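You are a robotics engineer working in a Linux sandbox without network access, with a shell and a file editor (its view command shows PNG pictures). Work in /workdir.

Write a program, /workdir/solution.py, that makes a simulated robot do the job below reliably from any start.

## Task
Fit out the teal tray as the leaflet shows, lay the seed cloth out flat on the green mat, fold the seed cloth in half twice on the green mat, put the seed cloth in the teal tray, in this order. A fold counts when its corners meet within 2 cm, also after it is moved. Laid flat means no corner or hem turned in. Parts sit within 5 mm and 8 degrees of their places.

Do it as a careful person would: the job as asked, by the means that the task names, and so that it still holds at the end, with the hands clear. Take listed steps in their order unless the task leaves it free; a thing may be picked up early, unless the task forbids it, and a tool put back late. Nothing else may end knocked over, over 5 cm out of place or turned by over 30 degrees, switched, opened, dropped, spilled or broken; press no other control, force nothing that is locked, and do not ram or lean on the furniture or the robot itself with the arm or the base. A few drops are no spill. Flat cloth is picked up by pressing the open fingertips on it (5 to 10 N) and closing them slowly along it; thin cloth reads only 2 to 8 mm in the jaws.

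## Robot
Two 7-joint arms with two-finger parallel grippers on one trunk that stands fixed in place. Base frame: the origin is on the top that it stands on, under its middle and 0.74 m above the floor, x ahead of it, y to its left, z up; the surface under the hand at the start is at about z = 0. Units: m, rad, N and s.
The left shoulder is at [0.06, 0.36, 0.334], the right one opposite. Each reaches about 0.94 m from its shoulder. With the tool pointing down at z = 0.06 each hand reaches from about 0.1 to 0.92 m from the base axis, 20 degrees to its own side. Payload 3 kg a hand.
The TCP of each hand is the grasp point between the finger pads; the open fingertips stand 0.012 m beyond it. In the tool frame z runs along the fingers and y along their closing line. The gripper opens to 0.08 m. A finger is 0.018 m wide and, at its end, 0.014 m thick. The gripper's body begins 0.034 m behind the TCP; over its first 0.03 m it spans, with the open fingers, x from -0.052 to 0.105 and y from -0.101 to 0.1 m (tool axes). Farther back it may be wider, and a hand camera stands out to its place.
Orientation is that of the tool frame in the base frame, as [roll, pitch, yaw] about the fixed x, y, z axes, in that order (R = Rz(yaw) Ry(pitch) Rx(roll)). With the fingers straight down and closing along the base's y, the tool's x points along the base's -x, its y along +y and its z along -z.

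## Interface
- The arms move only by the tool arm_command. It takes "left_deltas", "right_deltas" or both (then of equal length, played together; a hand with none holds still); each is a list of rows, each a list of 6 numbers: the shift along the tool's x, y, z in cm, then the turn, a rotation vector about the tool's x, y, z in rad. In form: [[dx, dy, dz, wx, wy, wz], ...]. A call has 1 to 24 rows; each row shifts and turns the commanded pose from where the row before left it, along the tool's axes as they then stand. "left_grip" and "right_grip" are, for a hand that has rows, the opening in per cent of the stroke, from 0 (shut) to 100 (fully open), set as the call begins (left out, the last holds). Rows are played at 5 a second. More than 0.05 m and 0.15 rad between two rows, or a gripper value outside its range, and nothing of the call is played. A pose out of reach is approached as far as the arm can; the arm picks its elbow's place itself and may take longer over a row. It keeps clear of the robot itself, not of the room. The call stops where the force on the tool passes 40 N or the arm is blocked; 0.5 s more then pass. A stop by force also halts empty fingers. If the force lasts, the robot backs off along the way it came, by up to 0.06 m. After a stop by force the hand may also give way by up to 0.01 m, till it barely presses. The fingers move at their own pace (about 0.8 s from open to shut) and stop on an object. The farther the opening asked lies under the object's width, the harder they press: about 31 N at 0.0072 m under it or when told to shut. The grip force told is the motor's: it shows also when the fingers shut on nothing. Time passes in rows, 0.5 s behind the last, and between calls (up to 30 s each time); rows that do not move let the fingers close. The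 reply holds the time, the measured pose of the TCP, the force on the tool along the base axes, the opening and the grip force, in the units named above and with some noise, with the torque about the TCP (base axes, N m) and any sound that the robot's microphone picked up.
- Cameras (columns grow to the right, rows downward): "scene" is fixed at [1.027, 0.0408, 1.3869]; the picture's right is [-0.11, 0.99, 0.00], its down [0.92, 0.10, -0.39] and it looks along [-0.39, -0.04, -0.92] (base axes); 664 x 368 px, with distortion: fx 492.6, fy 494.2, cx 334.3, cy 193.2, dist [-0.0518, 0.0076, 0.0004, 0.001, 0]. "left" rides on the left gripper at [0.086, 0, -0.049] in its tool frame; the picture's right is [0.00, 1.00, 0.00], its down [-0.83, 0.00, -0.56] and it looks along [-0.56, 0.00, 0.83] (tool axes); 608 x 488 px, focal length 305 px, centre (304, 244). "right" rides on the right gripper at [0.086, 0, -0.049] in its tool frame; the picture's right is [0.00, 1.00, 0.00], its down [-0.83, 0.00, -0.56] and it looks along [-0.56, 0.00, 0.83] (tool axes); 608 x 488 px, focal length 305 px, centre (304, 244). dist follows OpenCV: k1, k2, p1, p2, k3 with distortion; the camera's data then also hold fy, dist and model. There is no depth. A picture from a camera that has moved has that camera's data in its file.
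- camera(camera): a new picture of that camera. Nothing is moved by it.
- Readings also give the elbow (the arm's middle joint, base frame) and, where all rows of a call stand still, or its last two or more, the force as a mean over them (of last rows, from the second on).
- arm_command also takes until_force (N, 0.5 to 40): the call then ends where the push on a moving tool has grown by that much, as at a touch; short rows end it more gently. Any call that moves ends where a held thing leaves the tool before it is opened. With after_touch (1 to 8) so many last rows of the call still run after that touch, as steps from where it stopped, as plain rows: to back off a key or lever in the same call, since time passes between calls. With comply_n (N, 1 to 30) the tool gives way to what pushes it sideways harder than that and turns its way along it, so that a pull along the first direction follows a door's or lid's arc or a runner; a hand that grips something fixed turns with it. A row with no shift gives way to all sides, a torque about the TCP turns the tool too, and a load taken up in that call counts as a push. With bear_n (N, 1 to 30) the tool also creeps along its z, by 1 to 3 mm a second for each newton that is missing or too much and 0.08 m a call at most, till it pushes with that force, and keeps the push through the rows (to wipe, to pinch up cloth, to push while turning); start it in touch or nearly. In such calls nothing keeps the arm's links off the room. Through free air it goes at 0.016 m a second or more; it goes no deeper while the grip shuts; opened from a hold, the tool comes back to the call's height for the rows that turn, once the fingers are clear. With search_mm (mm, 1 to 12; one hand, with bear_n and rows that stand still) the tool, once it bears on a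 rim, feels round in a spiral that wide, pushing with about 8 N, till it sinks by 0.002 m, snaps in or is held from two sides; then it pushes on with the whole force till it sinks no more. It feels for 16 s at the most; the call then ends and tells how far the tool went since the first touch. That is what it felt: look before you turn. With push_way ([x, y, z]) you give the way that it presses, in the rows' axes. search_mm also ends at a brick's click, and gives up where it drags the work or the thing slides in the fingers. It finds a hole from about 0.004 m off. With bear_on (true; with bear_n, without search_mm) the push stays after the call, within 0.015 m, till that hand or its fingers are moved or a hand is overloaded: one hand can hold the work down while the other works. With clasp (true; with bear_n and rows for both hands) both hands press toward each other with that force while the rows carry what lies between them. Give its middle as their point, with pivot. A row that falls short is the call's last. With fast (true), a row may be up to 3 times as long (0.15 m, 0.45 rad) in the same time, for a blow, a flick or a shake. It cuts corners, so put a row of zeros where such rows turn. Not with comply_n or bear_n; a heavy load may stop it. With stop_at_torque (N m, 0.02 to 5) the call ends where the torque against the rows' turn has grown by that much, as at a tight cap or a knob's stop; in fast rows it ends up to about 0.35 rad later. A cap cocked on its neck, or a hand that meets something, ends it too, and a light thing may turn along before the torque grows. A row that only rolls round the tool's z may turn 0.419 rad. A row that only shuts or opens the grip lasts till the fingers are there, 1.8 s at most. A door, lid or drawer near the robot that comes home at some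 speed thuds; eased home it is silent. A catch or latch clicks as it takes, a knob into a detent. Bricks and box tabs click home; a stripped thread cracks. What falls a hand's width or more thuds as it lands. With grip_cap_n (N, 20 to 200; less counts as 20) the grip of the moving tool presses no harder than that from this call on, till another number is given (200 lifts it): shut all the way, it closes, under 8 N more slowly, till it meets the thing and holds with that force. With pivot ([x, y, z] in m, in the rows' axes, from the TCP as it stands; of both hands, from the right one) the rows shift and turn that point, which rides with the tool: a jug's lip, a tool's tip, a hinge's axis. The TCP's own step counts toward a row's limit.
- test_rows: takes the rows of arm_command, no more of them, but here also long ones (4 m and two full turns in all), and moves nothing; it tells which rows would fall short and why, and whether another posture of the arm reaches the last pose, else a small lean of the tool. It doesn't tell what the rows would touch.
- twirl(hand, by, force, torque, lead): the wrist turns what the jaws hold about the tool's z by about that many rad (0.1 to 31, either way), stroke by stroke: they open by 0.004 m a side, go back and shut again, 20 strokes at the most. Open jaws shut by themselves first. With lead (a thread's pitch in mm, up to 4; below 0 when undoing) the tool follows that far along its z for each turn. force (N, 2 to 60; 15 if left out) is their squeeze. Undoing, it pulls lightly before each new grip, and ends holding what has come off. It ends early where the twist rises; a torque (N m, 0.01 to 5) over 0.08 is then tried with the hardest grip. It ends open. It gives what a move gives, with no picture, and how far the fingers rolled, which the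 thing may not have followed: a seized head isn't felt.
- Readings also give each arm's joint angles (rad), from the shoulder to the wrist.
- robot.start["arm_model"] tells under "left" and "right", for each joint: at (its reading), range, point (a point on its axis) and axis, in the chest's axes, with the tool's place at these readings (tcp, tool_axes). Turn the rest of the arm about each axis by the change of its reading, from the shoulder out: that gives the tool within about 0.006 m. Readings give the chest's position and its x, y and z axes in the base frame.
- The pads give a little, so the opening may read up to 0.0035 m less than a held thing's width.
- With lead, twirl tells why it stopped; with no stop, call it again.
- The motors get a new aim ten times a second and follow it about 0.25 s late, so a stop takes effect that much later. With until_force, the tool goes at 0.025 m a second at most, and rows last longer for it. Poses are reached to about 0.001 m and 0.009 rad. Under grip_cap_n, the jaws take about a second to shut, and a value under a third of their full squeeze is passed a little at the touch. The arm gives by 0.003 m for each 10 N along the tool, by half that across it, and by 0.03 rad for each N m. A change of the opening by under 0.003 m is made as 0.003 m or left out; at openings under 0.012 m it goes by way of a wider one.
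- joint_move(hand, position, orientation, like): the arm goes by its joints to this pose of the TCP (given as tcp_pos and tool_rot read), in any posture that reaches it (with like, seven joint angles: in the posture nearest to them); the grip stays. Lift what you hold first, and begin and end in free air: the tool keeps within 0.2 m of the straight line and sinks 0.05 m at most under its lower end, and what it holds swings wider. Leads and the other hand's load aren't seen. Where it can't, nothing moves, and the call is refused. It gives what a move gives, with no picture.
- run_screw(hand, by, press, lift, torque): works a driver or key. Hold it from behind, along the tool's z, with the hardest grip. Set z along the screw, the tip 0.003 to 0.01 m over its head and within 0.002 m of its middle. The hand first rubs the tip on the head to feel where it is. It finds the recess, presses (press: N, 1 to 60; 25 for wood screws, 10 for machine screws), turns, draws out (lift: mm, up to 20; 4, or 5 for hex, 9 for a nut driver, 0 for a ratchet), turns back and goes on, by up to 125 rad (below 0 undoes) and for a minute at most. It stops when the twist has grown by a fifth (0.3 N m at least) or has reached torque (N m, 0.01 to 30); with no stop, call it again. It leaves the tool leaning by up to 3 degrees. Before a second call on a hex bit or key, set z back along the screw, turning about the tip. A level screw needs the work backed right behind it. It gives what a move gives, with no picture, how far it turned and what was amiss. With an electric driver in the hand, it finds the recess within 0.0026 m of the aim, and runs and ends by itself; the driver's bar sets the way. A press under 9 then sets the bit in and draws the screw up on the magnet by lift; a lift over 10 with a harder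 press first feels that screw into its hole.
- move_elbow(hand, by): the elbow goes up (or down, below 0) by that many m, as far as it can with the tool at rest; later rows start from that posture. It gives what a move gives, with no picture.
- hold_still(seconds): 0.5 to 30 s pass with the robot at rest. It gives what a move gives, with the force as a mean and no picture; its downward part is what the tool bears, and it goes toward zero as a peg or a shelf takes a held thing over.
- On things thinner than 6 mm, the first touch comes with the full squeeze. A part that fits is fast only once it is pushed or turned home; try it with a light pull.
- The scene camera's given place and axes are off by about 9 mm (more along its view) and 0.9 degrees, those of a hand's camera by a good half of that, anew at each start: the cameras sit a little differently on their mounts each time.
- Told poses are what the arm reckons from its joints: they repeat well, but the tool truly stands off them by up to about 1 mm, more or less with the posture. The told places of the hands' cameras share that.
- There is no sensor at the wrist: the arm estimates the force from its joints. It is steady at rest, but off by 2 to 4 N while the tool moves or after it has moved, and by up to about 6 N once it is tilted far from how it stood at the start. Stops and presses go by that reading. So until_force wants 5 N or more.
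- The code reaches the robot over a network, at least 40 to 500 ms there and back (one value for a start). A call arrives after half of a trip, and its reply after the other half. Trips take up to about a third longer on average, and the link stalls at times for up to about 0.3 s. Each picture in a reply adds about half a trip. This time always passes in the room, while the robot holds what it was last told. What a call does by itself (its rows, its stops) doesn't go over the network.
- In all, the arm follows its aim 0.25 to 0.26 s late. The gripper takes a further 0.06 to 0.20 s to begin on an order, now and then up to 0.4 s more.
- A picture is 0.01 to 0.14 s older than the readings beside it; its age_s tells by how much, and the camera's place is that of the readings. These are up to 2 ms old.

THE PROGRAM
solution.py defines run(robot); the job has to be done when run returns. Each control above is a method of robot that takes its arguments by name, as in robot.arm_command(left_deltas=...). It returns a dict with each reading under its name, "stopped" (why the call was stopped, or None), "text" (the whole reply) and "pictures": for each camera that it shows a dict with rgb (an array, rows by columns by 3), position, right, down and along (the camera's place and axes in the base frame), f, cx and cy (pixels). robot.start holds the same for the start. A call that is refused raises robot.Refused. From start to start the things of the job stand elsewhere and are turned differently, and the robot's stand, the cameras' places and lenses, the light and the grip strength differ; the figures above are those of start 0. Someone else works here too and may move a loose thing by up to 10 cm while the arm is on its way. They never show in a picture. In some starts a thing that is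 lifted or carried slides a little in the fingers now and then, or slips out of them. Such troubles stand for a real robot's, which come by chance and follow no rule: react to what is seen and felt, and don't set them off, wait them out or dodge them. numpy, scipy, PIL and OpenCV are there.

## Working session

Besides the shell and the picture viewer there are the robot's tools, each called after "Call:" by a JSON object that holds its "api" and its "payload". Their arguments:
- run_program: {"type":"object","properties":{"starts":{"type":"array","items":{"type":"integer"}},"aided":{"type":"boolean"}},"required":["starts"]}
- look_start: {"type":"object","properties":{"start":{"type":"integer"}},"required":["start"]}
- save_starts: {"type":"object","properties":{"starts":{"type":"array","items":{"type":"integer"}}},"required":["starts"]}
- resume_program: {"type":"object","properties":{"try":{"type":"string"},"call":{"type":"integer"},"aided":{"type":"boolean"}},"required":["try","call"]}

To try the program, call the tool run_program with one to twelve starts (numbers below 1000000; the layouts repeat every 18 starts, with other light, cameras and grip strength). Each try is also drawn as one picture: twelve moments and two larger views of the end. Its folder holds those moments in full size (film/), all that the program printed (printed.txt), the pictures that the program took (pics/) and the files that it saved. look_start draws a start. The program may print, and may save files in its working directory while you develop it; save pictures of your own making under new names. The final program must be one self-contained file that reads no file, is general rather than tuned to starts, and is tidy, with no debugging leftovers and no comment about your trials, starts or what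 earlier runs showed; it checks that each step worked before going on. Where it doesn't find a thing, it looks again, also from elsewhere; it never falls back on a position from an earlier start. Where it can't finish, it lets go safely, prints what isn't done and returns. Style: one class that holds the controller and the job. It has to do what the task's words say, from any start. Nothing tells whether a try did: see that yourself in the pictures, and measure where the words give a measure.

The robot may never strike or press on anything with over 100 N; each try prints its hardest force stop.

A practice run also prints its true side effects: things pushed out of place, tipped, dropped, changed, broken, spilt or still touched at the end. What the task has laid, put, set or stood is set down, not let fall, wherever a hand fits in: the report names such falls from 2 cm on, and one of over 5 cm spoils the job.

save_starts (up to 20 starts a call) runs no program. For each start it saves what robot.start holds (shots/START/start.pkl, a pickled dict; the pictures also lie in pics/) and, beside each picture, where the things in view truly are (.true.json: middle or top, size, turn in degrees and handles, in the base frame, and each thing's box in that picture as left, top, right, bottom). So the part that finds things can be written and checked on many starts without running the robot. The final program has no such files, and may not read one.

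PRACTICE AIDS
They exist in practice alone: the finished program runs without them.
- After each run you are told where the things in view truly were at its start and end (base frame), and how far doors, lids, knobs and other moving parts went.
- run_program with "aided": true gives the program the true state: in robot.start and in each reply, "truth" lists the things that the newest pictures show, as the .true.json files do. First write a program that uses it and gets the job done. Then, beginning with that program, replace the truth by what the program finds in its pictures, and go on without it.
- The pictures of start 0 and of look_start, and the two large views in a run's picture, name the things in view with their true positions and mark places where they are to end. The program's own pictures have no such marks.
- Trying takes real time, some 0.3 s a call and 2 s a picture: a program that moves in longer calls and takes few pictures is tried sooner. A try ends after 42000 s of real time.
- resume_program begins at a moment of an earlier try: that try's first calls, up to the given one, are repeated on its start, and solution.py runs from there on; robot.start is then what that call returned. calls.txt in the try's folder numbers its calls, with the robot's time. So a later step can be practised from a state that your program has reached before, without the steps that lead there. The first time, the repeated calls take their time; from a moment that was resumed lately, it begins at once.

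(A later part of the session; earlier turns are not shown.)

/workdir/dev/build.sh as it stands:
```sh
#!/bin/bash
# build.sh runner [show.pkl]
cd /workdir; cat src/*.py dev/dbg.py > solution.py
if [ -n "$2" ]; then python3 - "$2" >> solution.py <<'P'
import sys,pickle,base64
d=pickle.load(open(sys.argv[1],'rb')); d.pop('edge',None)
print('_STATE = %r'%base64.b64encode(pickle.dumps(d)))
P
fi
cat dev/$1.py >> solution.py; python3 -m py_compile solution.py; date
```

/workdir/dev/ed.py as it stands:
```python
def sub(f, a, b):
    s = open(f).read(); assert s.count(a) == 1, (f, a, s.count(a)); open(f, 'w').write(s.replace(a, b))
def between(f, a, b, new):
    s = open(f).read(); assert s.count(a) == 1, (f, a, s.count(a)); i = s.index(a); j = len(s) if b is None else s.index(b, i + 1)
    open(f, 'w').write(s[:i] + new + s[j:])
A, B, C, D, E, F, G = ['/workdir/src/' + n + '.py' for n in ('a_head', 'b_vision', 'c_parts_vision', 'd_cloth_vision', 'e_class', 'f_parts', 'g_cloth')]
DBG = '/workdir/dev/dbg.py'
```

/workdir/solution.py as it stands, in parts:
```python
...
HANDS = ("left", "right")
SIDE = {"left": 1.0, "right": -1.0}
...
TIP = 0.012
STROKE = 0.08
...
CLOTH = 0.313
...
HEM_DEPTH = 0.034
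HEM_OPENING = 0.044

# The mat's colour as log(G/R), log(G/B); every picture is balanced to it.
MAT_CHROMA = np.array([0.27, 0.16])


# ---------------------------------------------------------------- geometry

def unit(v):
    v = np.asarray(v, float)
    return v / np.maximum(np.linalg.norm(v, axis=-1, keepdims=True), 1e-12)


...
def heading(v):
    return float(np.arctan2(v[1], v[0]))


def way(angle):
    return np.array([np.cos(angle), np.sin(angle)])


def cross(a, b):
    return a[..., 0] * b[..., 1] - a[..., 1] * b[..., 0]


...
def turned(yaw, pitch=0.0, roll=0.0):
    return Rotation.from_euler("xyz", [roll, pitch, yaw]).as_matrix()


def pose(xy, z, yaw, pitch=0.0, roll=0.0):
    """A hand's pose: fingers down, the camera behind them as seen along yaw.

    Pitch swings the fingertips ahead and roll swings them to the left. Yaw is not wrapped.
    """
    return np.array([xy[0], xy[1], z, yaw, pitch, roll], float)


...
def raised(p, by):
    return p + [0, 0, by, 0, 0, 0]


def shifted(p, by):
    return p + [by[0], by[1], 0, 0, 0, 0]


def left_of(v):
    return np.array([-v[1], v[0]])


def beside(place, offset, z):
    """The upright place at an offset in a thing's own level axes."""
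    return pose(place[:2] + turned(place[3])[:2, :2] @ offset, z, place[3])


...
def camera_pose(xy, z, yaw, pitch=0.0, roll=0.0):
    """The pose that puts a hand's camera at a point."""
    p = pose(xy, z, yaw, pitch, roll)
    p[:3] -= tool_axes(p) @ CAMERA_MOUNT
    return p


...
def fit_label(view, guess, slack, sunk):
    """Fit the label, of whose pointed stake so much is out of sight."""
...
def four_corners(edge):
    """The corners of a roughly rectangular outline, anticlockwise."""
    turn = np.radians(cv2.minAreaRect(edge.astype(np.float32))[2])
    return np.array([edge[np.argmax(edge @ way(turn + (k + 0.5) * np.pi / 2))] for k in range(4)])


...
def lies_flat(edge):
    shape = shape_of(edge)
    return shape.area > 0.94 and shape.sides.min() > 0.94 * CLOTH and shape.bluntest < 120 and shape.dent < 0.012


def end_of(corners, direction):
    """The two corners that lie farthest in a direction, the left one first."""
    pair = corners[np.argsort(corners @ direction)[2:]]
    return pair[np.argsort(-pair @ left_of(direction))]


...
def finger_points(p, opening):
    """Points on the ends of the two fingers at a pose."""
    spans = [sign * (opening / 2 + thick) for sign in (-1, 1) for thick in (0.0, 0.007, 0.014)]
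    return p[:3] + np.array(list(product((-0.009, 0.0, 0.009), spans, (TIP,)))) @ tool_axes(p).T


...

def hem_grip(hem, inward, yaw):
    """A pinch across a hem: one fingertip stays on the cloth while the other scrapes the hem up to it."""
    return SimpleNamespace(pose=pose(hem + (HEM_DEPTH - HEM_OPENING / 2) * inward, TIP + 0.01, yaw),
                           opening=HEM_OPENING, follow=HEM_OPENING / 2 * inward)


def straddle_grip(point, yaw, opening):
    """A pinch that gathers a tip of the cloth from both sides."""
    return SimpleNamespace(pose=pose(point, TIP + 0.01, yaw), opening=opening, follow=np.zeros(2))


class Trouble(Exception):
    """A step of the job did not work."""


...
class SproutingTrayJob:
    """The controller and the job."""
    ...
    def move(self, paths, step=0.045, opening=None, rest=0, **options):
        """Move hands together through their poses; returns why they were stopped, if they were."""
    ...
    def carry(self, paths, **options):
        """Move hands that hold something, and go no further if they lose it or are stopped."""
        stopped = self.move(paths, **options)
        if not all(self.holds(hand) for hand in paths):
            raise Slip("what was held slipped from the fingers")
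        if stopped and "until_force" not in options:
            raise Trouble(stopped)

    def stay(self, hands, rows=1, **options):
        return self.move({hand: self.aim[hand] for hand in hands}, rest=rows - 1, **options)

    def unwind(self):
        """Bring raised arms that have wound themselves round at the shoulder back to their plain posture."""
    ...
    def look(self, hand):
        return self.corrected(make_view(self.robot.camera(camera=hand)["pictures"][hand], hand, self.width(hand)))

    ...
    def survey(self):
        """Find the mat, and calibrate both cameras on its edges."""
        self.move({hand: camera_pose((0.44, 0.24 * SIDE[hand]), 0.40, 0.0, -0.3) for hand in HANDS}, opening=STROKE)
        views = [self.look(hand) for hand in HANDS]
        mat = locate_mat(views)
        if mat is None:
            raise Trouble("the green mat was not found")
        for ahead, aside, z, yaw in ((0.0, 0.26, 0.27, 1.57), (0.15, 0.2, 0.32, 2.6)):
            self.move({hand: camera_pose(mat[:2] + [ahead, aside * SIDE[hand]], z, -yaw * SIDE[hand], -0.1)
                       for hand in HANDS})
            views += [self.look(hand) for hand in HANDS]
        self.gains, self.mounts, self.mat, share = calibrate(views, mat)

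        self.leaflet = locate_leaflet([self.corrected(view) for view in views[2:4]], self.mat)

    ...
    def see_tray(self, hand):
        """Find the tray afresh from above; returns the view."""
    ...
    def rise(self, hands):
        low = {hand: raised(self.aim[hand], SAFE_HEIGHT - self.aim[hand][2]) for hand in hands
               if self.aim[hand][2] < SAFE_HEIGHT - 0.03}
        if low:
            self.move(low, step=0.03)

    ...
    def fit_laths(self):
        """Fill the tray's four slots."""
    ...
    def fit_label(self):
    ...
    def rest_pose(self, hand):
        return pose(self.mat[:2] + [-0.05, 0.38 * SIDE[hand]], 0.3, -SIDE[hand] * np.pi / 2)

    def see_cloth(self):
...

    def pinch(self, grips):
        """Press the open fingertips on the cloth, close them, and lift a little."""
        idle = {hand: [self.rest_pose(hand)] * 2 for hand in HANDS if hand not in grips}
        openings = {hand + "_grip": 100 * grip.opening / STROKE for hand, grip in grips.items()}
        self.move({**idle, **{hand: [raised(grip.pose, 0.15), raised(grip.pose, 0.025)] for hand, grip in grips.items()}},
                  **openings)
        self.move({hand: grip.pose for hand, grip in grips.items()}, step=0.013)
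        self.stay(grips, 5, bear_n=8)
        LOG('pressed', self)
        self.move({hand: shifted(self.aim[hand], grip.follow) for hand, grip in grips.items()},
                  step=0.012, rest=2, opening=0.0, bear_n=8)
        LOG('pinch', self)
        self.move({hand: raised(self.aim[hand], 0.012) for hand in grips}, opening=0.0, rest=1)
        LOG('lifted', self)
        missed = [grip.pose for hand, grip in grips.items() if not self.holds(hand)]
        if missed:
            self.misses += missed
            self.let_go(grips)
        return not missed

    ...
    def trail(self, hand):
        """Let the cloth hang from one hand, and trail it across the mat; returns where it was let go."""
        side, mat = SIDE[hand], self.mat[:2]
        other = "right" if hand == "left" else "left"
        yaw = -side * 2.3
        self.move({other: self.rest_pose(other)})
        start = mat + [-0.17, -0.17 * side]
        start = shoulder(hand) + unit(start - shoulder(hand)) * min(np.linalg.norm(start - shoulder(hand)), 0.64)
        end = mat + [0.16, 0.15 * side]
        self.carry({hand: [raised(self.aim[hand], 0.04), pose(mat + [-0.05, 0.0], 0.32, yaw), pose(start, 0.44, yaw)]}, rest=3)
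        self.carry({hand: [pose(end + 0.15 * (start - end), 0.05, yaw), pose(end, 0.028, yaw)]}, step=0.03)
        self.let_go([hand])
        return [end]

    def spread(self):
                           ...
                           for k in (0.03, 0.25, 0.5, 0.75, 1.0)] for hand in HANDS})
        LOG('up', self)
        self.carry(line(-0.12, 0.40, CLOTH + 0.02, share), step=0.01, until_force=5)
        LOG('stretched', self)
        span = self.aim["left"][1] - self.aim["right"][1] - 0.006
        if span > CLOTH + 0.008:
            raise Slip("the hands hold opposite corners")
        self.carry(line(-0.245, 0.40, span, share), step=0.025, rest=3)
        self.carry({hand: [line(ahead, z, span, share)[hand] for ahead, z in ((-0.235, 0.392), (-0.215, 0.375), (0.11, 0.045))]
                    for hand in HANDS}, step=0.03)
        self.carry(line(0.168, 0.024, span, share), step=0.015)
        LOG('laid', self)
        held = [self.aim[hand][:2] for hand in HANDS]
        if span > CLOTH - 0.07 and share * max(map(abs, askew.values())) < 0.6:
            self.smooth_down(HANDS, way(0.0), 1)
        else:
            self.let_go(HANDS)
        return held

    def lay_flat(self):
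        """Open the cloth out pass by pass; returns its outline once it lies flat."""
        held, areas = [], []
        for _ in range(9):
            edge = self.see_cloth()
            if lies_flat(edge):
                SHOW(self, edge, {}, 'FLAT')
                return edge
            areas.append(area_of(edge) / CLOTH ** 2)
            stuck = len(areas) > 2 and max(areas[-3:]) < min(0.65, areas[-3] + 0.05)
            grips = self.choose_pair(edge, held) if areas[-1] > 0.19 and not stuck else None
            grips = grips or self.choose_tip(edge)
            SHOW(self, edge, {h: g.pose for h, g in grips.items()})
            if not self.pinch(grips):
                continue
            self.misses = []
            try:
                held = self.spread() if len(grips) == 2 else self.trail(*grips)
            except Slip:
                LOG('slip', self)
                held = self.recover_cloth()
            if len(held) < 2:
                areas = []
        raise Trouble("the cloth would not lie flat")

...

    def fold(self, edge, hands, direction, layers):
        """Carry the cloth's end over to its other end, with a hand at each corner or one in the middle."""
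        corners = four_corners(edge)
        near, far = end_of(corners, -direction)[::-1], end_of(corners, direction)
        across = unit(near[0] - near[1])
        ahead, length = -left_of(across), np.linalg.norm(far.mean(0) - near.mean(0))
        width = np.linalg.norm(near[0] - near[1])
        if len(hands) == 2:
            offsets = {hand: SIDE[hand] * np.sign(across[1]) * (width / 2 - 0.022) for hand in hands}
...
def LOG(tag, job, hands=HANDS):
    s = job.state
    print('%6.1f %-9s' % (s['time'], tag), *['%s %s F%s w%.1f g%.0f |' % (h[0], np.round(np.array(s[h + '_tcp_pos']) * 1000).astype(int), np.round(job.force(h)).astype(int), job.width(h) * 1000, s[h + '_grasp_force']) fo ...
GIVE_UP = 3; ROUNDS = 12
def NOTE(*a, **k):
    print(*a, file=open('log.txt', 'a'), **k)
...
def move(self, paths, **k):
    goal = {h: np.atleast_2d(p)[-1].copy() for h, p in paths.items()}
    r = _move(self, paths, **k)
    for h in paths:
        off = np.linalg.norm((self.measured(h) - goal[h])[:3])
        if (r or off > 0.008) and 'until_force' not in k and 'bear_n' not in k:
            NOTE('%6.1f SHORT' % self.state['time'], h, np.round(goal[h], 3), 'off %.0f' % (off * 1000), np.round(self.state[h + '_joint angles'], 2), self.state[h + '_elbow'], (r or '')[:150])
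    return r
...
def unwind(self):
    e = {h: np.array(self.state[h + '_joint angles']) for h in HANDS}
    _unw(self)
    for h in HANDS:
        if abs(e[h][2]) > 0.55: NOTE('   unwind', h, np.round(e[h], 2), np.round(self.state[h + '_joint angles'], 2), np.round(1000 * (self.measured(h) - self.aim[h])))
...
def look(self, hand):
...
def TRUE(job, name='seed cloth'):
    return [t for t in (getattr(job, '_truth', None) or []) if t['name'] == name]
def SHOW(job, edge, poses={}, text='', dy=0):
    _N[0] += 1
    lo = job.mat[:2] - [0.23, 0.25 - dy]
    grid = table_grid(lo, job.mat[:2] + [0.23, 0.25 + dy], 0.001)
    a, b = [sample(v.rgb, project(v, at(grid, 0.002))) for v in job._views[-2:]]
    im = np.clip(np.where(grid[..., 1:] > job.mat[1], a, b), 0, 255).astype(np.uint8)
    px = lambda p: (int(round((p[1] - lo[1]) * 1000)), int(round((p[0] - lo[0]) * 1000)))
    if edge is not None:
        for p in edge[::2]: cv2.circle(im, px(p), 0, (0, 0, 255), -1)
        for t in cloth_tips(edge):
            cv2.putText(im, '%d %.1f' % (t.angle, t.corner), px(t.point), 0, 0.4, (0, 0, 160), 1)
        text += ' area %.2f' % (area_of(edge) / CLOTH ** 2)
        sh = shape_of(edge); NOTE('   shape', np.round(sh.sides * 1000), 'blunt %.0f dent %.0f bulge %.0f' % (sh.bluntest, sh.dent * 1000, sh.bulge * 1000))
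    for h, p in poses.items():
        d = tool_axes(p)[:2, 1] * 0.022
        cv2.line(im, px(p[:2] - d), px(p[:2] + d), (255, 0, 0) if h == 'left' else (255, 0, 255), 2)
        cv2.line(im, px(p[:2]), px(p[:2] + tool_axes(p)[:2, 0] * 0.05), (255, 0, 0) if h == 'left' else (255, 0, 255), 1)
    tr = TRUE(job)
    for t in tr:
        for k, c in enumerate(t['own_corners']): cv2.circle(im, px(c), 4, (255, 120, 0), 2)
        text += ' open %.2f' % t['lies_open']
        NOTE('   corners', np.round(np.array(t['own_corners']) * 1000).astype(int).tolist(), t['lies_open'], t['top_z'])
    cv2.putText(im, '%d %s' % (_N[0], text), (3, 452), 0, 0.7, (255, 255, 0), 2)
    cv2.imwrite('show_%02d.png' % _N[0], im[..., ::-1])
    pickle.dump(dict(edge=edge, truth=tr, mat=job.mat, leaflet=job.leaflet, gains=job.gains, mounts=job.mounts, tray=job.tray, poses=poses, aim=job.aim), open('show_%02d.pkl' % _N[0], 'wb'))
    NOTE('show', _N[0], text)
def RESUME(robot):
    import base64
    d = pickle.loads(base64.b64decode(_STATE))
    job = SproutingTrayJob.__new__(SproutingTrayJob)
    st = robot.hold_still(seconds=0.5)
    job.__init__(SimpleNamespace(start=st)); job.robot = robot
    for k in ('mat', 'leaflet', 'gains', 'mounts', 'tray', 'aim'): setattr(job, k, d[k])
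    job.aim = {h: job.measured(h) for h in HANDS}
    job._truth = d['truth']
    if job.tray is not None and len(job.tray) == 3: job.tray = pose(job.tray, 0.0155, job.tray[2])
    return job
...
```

View /workdir/v/a.png

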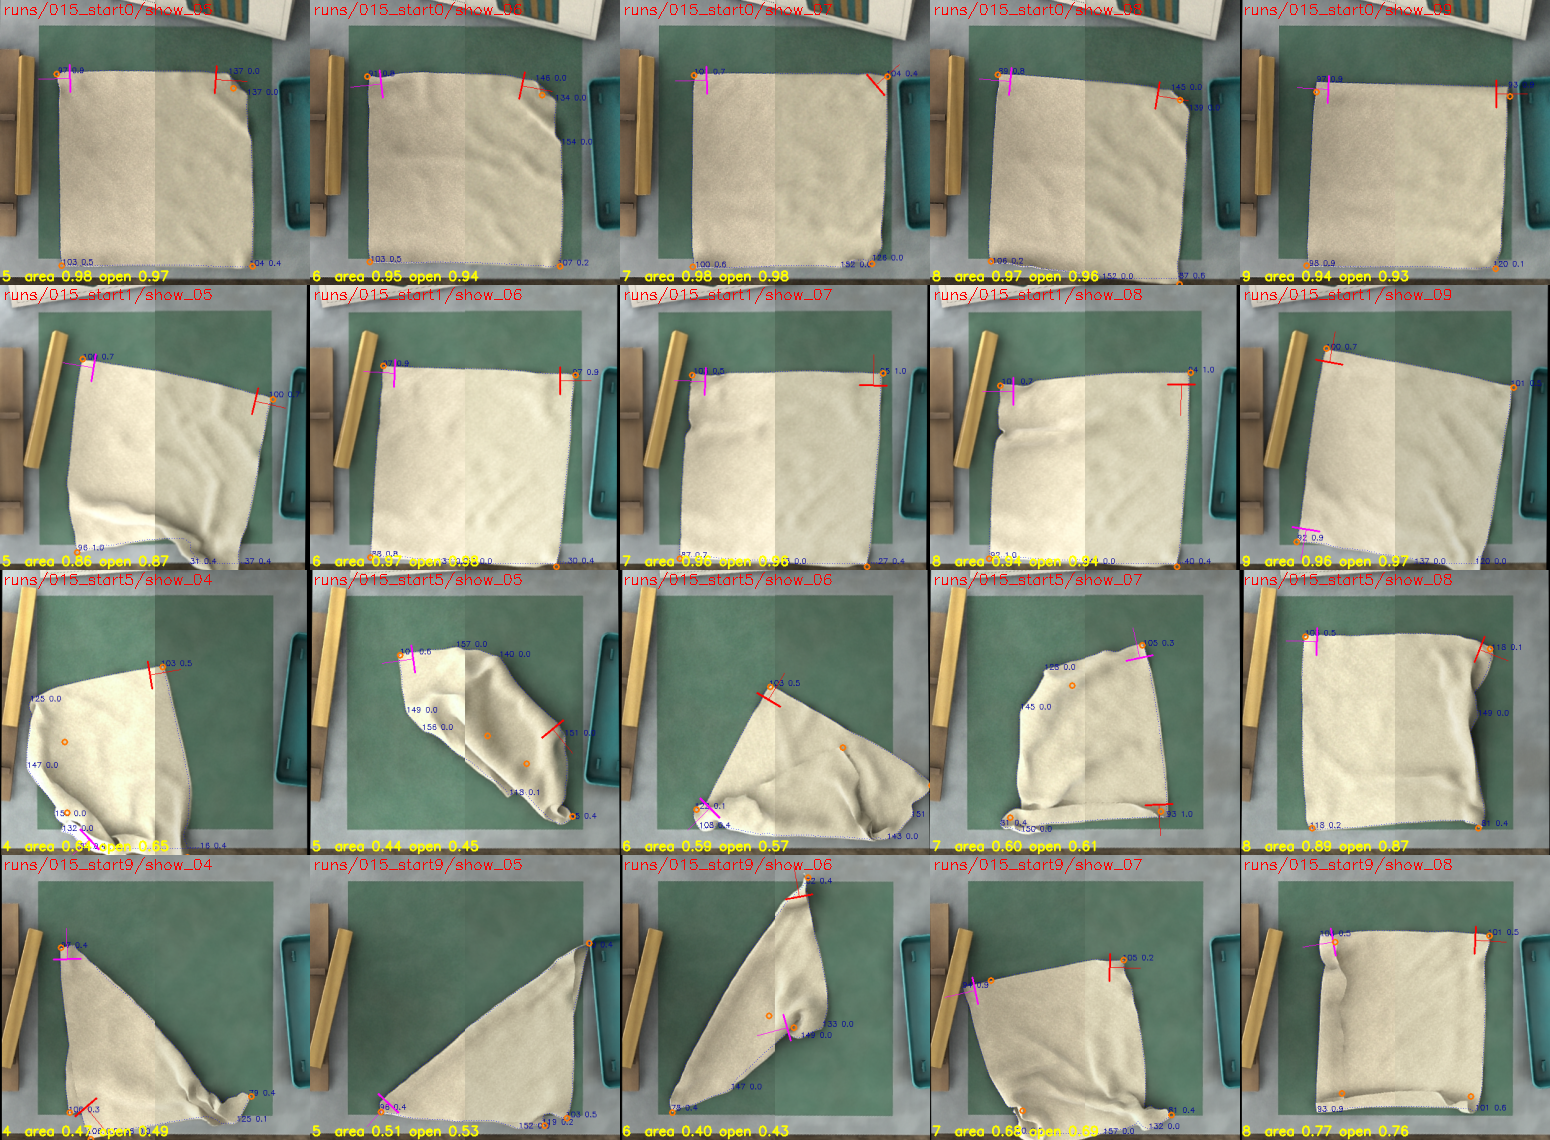

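```bash
cd /workdir && sed -n '/^def halve/,$p' runs/026_start10/solution.py; cut -c1-170 runs/026_start10/log.txt | head -24; sed -n '1,70p' src/b_vision.py
```

```text
def halve(job, edge, facing, lay, sign, centre, pitch, opening, roll, low):
    c = four_corners(edge); along = way(facing + np.pi / 2)
    l, r = end_of(c, along).mean(0), end_of(c, -along).mean(0)
    facing = heading(l - r) - np.pi / 2; half = max(np.linalg.norm(l - r) / 2 - 0.02, 0.058)
    def line(mid, th, z, r=0, extra=0):
        return {h: pose(mid + SIDE[h] * (half + extra) * way(th + np.pi / 2), z, th - SIDE[h] * np.pi / 2, pitch, -SIDE[h] * sign * r) for h in HANDS}
    def go(*stops, **k): job.carry({h: [s[h] for s in stops] for h in HANDS}, **k)
    job.move(line((l + r) / 2, facing, 0.22, 0, 0.05))
    if not slow_pinch(job, line((l + r) / 2, facing, 0.024), opening, 9): return False
    SNAP(job, 'pinched')
    half = np.linalg.norm((job.aim['left'] - job.aim['right'])[:2]) / 2
    L = CLOTH / 2 - opening / 2
    Q = lambda s, z, r=0: line(centre + sign * (s + CLOTH / 4 - opening / 2) * way(lay), lay, TIP + z, r)
    go(line((l + r) / 2, facing, TIP + L + 0.015), step=0.02, rest=2)
    go(Q(-L - 0.05, L + 0.03), step=0.02, rest=4); C(job, 'hang')
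    go(Q(-L - 0.035, L + 0.02), Q(-0.08, 0.075, 0.7 * roll), Q(-0.045, 0.048, roll), step=0.02); C(job, '48')
    go(Q(-0.005, low, roll), step=0.02); C(job, 'low')
    LOG('laid', job); SNAP(job, 'laid', ['right', 'scene'])
    job.move(Q(0, low, roll), opening=0.03, rest=2); SNAP(job, 'open')
    job.move({h: [Q(0.025, low + 0.04, roll)[h], line(centre, lay, 0.2, 0, 0.05)[h]] for h in HANDS}, step=0.03)
    return True

def run(robot):
    job = RESUME(robot)
    edge = job.see_cloth()
    if FIRST:
        if not halve(job, edge, 0, np.pi / 4, 1, job.mat[:2] + [0.01, 0], 0.0, 0.04, 0.0, 0.008): return
        edge = job.see_cloth(); SHOW(job, edge); spread_of(job)
    if not halve(job, edge, -np.pi / 4, -np.pi / 4, -1, job.mat[:2] + [0.01, 0], 0.15, 0.04, ROLL, LOW): return
    edge = job.see_cloth(); SHOW(job, edge); spread_of(job)
FIRST, ROLL, LOW = 1, 0.55, 0.036
 142.9 pressed   l [540 197  14] F[-1 -1  2] w39.6 g0 | r [557 -67  14] F[-1 -1  6] w40.0 g0 |  rt27
 157.1 pinch     l [540 196  14] F[-1 -3  9] w2.2 g28 | r [557 -67  14] F[ 0 -1  9] w3.3 g3 |  rt103
 158.8 lifted    l [540 196  21] F[-1 -1  1] w2.2 g28 | r [556 -68  22] F[ 2  0 -2] w2.4 g28 |  rt112
   snap 1 pinched [[401, 214, 3], [419, -98, 1], [696, -82, 7], [676, 233, 1]] 0.89 0.025
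   hang [[313, 70, 23], [543, -138, 22], [550, -134, 22], [316, 74, 22]] 0.179
   dist [310 313   5   8 311 313]
   48 [[332, 88, 5], [548, -126, 1], [570, -107, 1], [338, 98, 4]] 0.061
   dist [304 308  12  29 307 310]
   low [[346, 104, 6], [566, -118, 2], [568, -116, 1], [348, 109, 4]] 0.021
   dist [313 313   6   3 315 315]
 171.5 laid      l [463 186  18] F[-2 -2  2] w2.2 g28 | r [650  -1  18] F[ 1 -3  0] w2.4 g28 |  rt189
   snap 2 laid [[346, 104, 6], [566, -118, 2], [568, -116, 1], [348, 109, 4]] 0.49 0.021
   snap 3 open [[348, 106, 6], [567, -116, 2], [569, -115, 1], [350, 111, 4]] 0.51 0.015
   shape [150. 311. 151. 312.] blunt 109 dent 3 bulge 6
   corners [[348, 106, 6], [567, -116, 2], [569, -115, 1], [350, 111, 4]] 0.51 0.015
show 1  area 0.50 open 0.51
   dist [312 313   6   2 314 315]
 187.6 pressed   l [550  90  16] F[-1 -1  5] w39.6 g0 | r [469   8  16] F[-1 -3  6] w40.0 g0 |  rt238
 195.6 pinch     l [550  89  15] F[-1 -1 10] w3.5 g28 | r [470   9  16] F[ 0 -2  9] w4.0 g28 |  rt282
 196.8 lifted    l [549  90  23] F[-1 -2 -2] w3.5 g28 | r [469   8  23] F[ 0 -3 -3] w3.7 g28 |  rt292
   snap 4 pinched [[360, 95, 6], [556, -103, 2], [558, -102, 1], [362, 100, 4]] 0.46 0.028
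   hang [[550, -75, 22], [571, -96, 20], [566, -84, 16], [555, -70, 20]] 0.179
   dist [30 19  7 14 31 18]
# ---------------------------------------------------------------- pictures

def make_view(picture, hand, opening):
    """A pinhole view: the picture, and its camera's place and axes as the robot tells them."""
    rgb = np.asarray(picture["rgb"], np.float32)
    f, cx, cy = picture["f"], picture["cx"], picture["cy"]
    if picture.get("dist") is not None:
        lens = np.array([[f, 0, cx], [0, picture.get("fy", f), cy], [0, 0, 1.0]])
        ideal = np.array([[f, 0, cx], [0, f, cy], [0, 0, 1.0]])
        rgb = cv2.undistort(rgb, lens, np.asarray(picture["dist"], float), None, ideal)
    axes = Rotation.from_matrix(np.column_stack([picture[k] for k in ("right", "down", "along")]))
    return SimpleNamespace(hand=hand, opening=opening, rgb=rgb, place=np.asarray(picture["position"], float),
                           axes=axes.as_matrix(), f=f, centre=np.array([cx, cy], float))


def remounted(view, offset):
    """The view with its camera shifted and turned in its own axes."""
    return SimpleNamespace(**{**vars(view), "place": view.place + view.axes @ offset[:3],
                              "axes": view.axes @ Rotation.from_rotvec(offset[3:]).as_matrix()})


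def seen_from_hand(view, p):
    """The view in the upright axes of a hand at a pose."""
    axes = tool_axes(p) @ FLIP
    return SimpleNamespace(**{**vars(view), "place": (view.place - p[:3]) @ axes, "axes": axes.T @ view.axes})


def project(view, points):
    local = (np.asarray(points, float) - view.place) @ view.axes
    return view.centre + view.f * local[..., :2] / np.maximum(local[..., 2:], 1e-4)


def on_plane(view, pixels, z=0.0):
    """Where the rays of some pixels meet a level plane."""
    rays = at((np.asarray(pixels, float) - view.centre) / view.f, 1.0) @ view.axes.T
    return view.place + rays * (z - view.place[2]) / np.minimum(rays[..., 2:], -1e-3)


def sample(image, pixels, fill=0.0):
    pixels = np.clip(pixels, -1e4, 1e4).astype(np.float32)
    return cv2.remap(image, pixels[..., 0], pixels[..., 1], cv2.INTER_LINEAR,
                     borderMode=cv2.BORDER_CONSTANT, borderValue=(fill,) * 4)


def chroma(rgb, blur=1.0):
    """log(G/R) and log(G/B): colour without brightness."""
    logs = np.log(cv2.GaussianBlur(rgb, (0, 0), blur) + 4.0)
    return logs[..., 1] - logs[..., 0], logs[..., 1] - logs[..., 2]


def mat_mask(rgb):
    red, blue = chroma(rgb, 1.5)
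    return (red > 0.1) & (red + blue > 0.25) & (red - blue < 0.46)


def finger_mask(view):
    """The part of a hand's picture where its own fingers can be."""
    v, u = np.indices(view.rgb.shape[:2])
    below = (v - view.centre[1]) / view.f
    rise = ramp(below, 0.3, 0.8)
    aside = np.abs(u - view.centre[0]) / view.f * (0.095 - 0.045 * rise) - view.opening / 2
    return (below > 0.22) & (aside > -0.017) & (aside < 0.022 + 0.008 * rise)


def table_grid(low, high, pitch):
    """The places of the cells of a map of the table."""
    axes = [np.arange(a, b, pitch) for a, b in zip(low, high)]
    return np.stack(np.meshgrid(*axes, indexing="ij"), -1)
```

```bash
cd /workdir && python3 - <<'P'
import sys; sys.path.insert(0,'dev')
from ed import *
sub(A, """HEM_OPENING = 0.044
""", """HEM_OPENING = 0.044
# The same for a pinch across the spine of the folded cloth, and the opening for a ridge in its middle.
SPINE_DEPTH = 0.06
SPINE_OPENING = 0.068
RIDGE_OPENING = 0.04

# The two folds: the way the hands face as they take the cloth, their lean apart, and as they lay
# it down their lean ahead, their last height and how far they drag it.
FOLDS = (SimpleNamespace(facing=0.0, apart=0.0, lean=0.0, height=0.008, drag=0.04, longer=0.0),
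         SimpleNamespace(facing=-np.pi / 4, apart=0.2, lean=0.75, height=0.043, drag=0.06, longer=0.002))
""")
between(E, "def hem_grip(", "class Trouble", '''def hem_grip(hem, inward, yaw, depth=HEM_DEPTH, opening=HEM_OPENING, thickness=0.0):
    """A pinch across a hem: one fingertip stays on the cloth while the other scrapes the hem up to it."""
    roll = thickness / (opening + 0.014) * np.sign(cross(way(yaw), inward))
    return SimpleNamespace(pose=pose(hem + (depth - opening / 2) * inward, TIP + 0.01, yaw, 0.0, roll),
                           opening=opening, follow=opening / 2 * inward)


def plain_grip(point, yaw, opening, pitch=0.0):
    """A pinch that gathers the cloth from both sides."""
    return SimpleNamespace(pose=pose(point, TIP + 0.01, yaw, pitch), opening=opening, follow=np.zeros(2))


''')
s = open(G).read().replace('straddle_grip', 'plain_grip'); open(G, 'w').write(s)
sub(G, """        views = [self.look(hand) for hand in HANDS]
        self.leaflet =""", """        views = [self.look(hand) for hand in HANDS]
        self.unwind()
        self.leaflet =""")
between(G, "    def pinch(self, grips):", "        LOG('pinch', self)", '''    def pinch(self, grips, force=8, creeps=0):
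        """Press the open fingertips on the cloth, close them, at first in some small steps, and lift a little."""
        idle = {hand: [self.rest_pose(hand)] * 2 for hand in HANDS if hand not in grips}
        openings = {hand + "_grip": 100 * grip.opening / STROKE for hand, grip in grips.items()}
        self.move({**idle, **{hand: [raised(grip.pose, 0.15), raised(grip.pose, 0.025)] for hand, grip in grips.items()}},
                  **openings)
        self.move({hand: grip.pose for hand, grip in grips.items()}, step=0.013)
        self.stay(grips, 3 * force // 2 - 6, bear_n=force)
        LOG('pressed', self)
        for creep in range(creeps):
            self.stay(grips, 1, opening=RIDGE_OPENING - 0.004 * (creep + 1), bear_n=force)
        self.move({hand: shifted(self.aim[hand], grip.follow) for hand, grip in grips.items()},
                  step=0.0112, rest=2, opening=0.0, bear_n=force)
''')
sub(G, "end = mat + [0.16, 0.15 * side]", "end = mat + [0.145, 0.14 * side]")
sub(G, "((-0.235, 0.392), (-0.215, 0.375), (0.11, 0.045))", "((-0.24, 0.39), (-0.225, 0.37), (0.09, 0.045))")
sub(G, "line(0.168, 0.024, span, share)", "line(0.147, 0.024, span, share)")
sub(G, "for _ in range(9):", "for _ in range(PASSES):")
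sub(D, "shape.sides.min() > 0.94 * CLOTH", "shape.sides.min() > 0.955 * CLOTH")
between(G, "    def fold(self, edge", None, '''    def fold(self, edge, fold):
        """Lift the cloth by its middle line, so that its halves hang together, and trail it down again."""
        corners = four_corners(edge)
        left, right = (end_of(corners, sign * way(fold.facing + np.pi / 2)).mean(0) for sign in (1, -1))
        facing, half = heading(left - right) - np.pi / 2, max(np.linalg.norm(left - right) / 2 - 0.02, 0.058)
        middle = (left + right) / 2 - fold.longer * way(facing)
        ahead, flap = fold.facing + np.pi / 4, (CLOTH - RIDGE_OPENING) / 2

        def line(centre, yaw, z, lean=0.0, wider=0.0):
            return {hand: pose(centre + SIDE[hand] * (half + wider) * way(yaw + np.pi / 2), TIP + z,
                               yaw - SIDE[hand] * np.pi / 2, fold.apart, -SIDE[hand] * lean) for hand in HANDS}

        def before_end(short, z, lean):
            return line(self.mat[:2] + [0.01, 0.0] + (flap - CLOTH / 4 - short) * way(ahead), ahead, z, lean * fold.lean)

        def through(*stops):
            return {hand: [stop[hand] for stop in stops] for hand in HANDS}

        self.move(line(middle, facing, 0.21, wider=0.05))
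        SHOW(self, edge, line(middle, facing, 0.0), 'fold')
        if not self.pinch({hand: plain_grip(p, p[3], RIDGE_OPENING, fold.apart) for hand, p in line(middle, facing, 0.0).items()}, 9, 4):
            return
        half = np.linalg.norm((self.aim["left"] - self.aim["right"])[:2]) / 2
        self.carry(through(line(middle, facing, flap + 0.015)), step=0.02, rest=2)
        self.carry(through(before_end(flap + fold.drag + 0.02, flap + 0.03, 0.0)), step=0.02, rest=4)
        CN(self, 'hang', ahead)
        self.carry(through(before_end(flap + fold.drag + 0.005, flap + 0.02, 0.15), before_end(fold.drag + 0.04, 0.065, 1.0),
                           before_end(fold.drag / 2 + 0.015, fold.height / 3 + 0.04, 1.0), before_end(0.01, fold.height, 1.0)), step=0.02)
        LOG('laid', self); CN(self, 'laid', ahead)
        self.move(before_end(0.0, fold.height, 1.0), opening=0.03, rest=2)
        self.move(through(before_end(-0.03, fold.height + 0.035, 1.0), line(self.mat[:2], ahead, 0.19, wider=0.05)), step=0.03)

    # ------------------------------------------------------------ putting the cloth in the tray

    def stow(self, edge, ahead):
        """Take the folded cloth by its spine, which lies ahead, turn it towards the tray and drag it in over the rim."""
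        hand = "left"
        spine = end_of(four_corners(edge), way(ahead))
        inward = left_of(unit(spine[0] - spine[1]))
        near = edge[np.abs(cross(inward, edge - spine.mean(0))) < 0.015] - spine.mean(0)
        grip = hem_grip(spine.mean(0) + (near @ inward).min() * inward, inward, heading(-inward) - np.pi / 2,
                        SPINE_DEPTH, SPINE_OPENING, 0.0045)
        if not self.pinch({hand: grip}, 10):
            return
        CN(self, 'spine', ahead)

        def in_tray(across, z):
            return beside(self.tray, (0.008, across), TIP + z)

        tail = self.aim[hand][:2] + 0.075 * inward
        goal = in_tray((tail - self.tray[:2]) @ left_of(way(self.tray[3])) + 0.02, 0.0)
        turns = np.linspace(pose(tail, TIP + 0.055, grip.pose[3]), raised(goal, 0.055), 7)
        self.carry({hand: [shifted(p, 0.075 * left_of(way(p[3]))) for p in turns]}, step=0.015)
        CN(self, 'turned', np.pi / 2)
        self.carry({hand: [in_tray(-0.08, 0.055), in_tray(-0.02, 0.048), in_tray(0.027, 0.027)]}, step=0.015)
        LOG('stowed', self)
        self.move({hand: in_tray(0.057, 0.027)}, step=0.008, opening=SPINE_OPENING, rest=1)
        self.move({hand: raised(self.aim[hand], 0.14)})
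''')
sub(DBG, "ROUNDS = 12", "ROUNDS = 12; PASSES = 12")
open(DBG, 'a').write('''def CN(job, tag, ahead=0.0, look=True):
    if look: job.look('left')
    for t in TRUE(job):
        c = np.array(t['own_corners']); d = np.linalg.norm(c[:, None] - c, axis=-1)[np.triu_indices(4, 1)]
        if d.max() > 0.2 and np.sort(d)[1] < 0.1:
            pairs = [np.array(np.triu_indices(4, 1))[:, k] for k in np.argsort(d)[:2]]
            v = [(c[p[np.argmin(c[p, 2])]] - c[p[np.argmax(c[p, 2])]]) @ turned(ahead) for p in pairs]
            NOTE('   CN', tag, 'pairs', np.round(np.array(v) * 1000).astype(int).tolist(), 'max %.0f' % (np.sort(d)[1] * 1000), t['top_z'])
        else:
            NOTE('   CN', tag, np.round(c.mean(0) * 1000).astype(int).tolist(), np.round((c - c.mean(0)) @ turned(ahead) * 1000).astype(int).tolist(), 'max %.0f' % (d.max() * 1000), t['top_z'])
''')
sub(DBG, "tray=job.tray, poses=poses", "tray=job.tray, board=job.board, laths=job.laths, label=job.label, poses=poses")
sub(DBG, "for k in ('mat', 'leaflet', 'gains', 'mounts', 'tray', 'aim'): setattr(job, k, d[k])", "for k in ('mat', 'leaflet', 'gains', 'mounts', 'tray', 'aim', 'board', 'laths', 'label'):\n        if k in d: setattr(job, k, d[k])")
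P
cat > dev/r_all.py <<'P'

def run(robot):
    job = SproutingTrayJob(robot)
    job.survey()
    try:
        job.fit_laths()
        NOTE('LATHS DONE')
        job.fit_label()
    except Trouble as e:
        print(e); NOTE('TROUBLE', e)
        job.stay(HANDS, 1, opening=STROKE); job.rise(HANDS)
    try:
        job.misses = []
        job.rise(HANDS)
        edge = job.lay_flat()
        for fold in FOLDS:
            job.fold(edge, fold)
            edge = job.see_cloth(); CN(job, 'FOLDED', fold.facing + np.pi / 4, False)
        SHOW(job, edge, {}, 'stack')
        job.see_tray('left')
        job.stow(edge, 0.0)
        job.move({'left': camera_pose(job.tray[:2] + [0, 0.12], 0.3, -np.pi / 2)}, opening=STROKE)
        CN(job, 'END', np.pi / 2); job._views = job._views[-1:] * 2; SHOW(job, None, {}, 'end', 0.25)
    except Trouble as e:
        print(e); NOTE('TROUBLE', e)
P
dev/build.sh r_all && python3 - <<'P'
import sys; sys.path.insert(0,'/workdir')
import importlib.util, numpy as np
sp=importlib.util.spec_from_file_location('s','/workdir/solution.py'); m=importlib.util.module_from_spec(sp); sp.loader.exec_module(m)
g=m.hem_grip(np.array([.577,.037]), np.array([-1.,0]), -np.pi/2, .06,.068,.0045); print(g, np.round(m.finger_points(g.pose,.068)[:6]*1000))
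P
python3 -m pyflakes solution.py 2>/dev/null | head
```

```text
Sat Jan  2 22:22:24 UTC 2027
namespace(pose=array([ 0.551     ,  0.037     ,  0.022     , -1.57079633,  0.        ,
       -0.05487805]), opening=0.068, follow=array([-0.034,  0.   ])) [[516.  28.  12.]
 [509.  28.  12.]
 [502.  28.  13.]
 [584.  28.   8.]
 [591.  28.   8.]
 [598.  28.   7.]]
```

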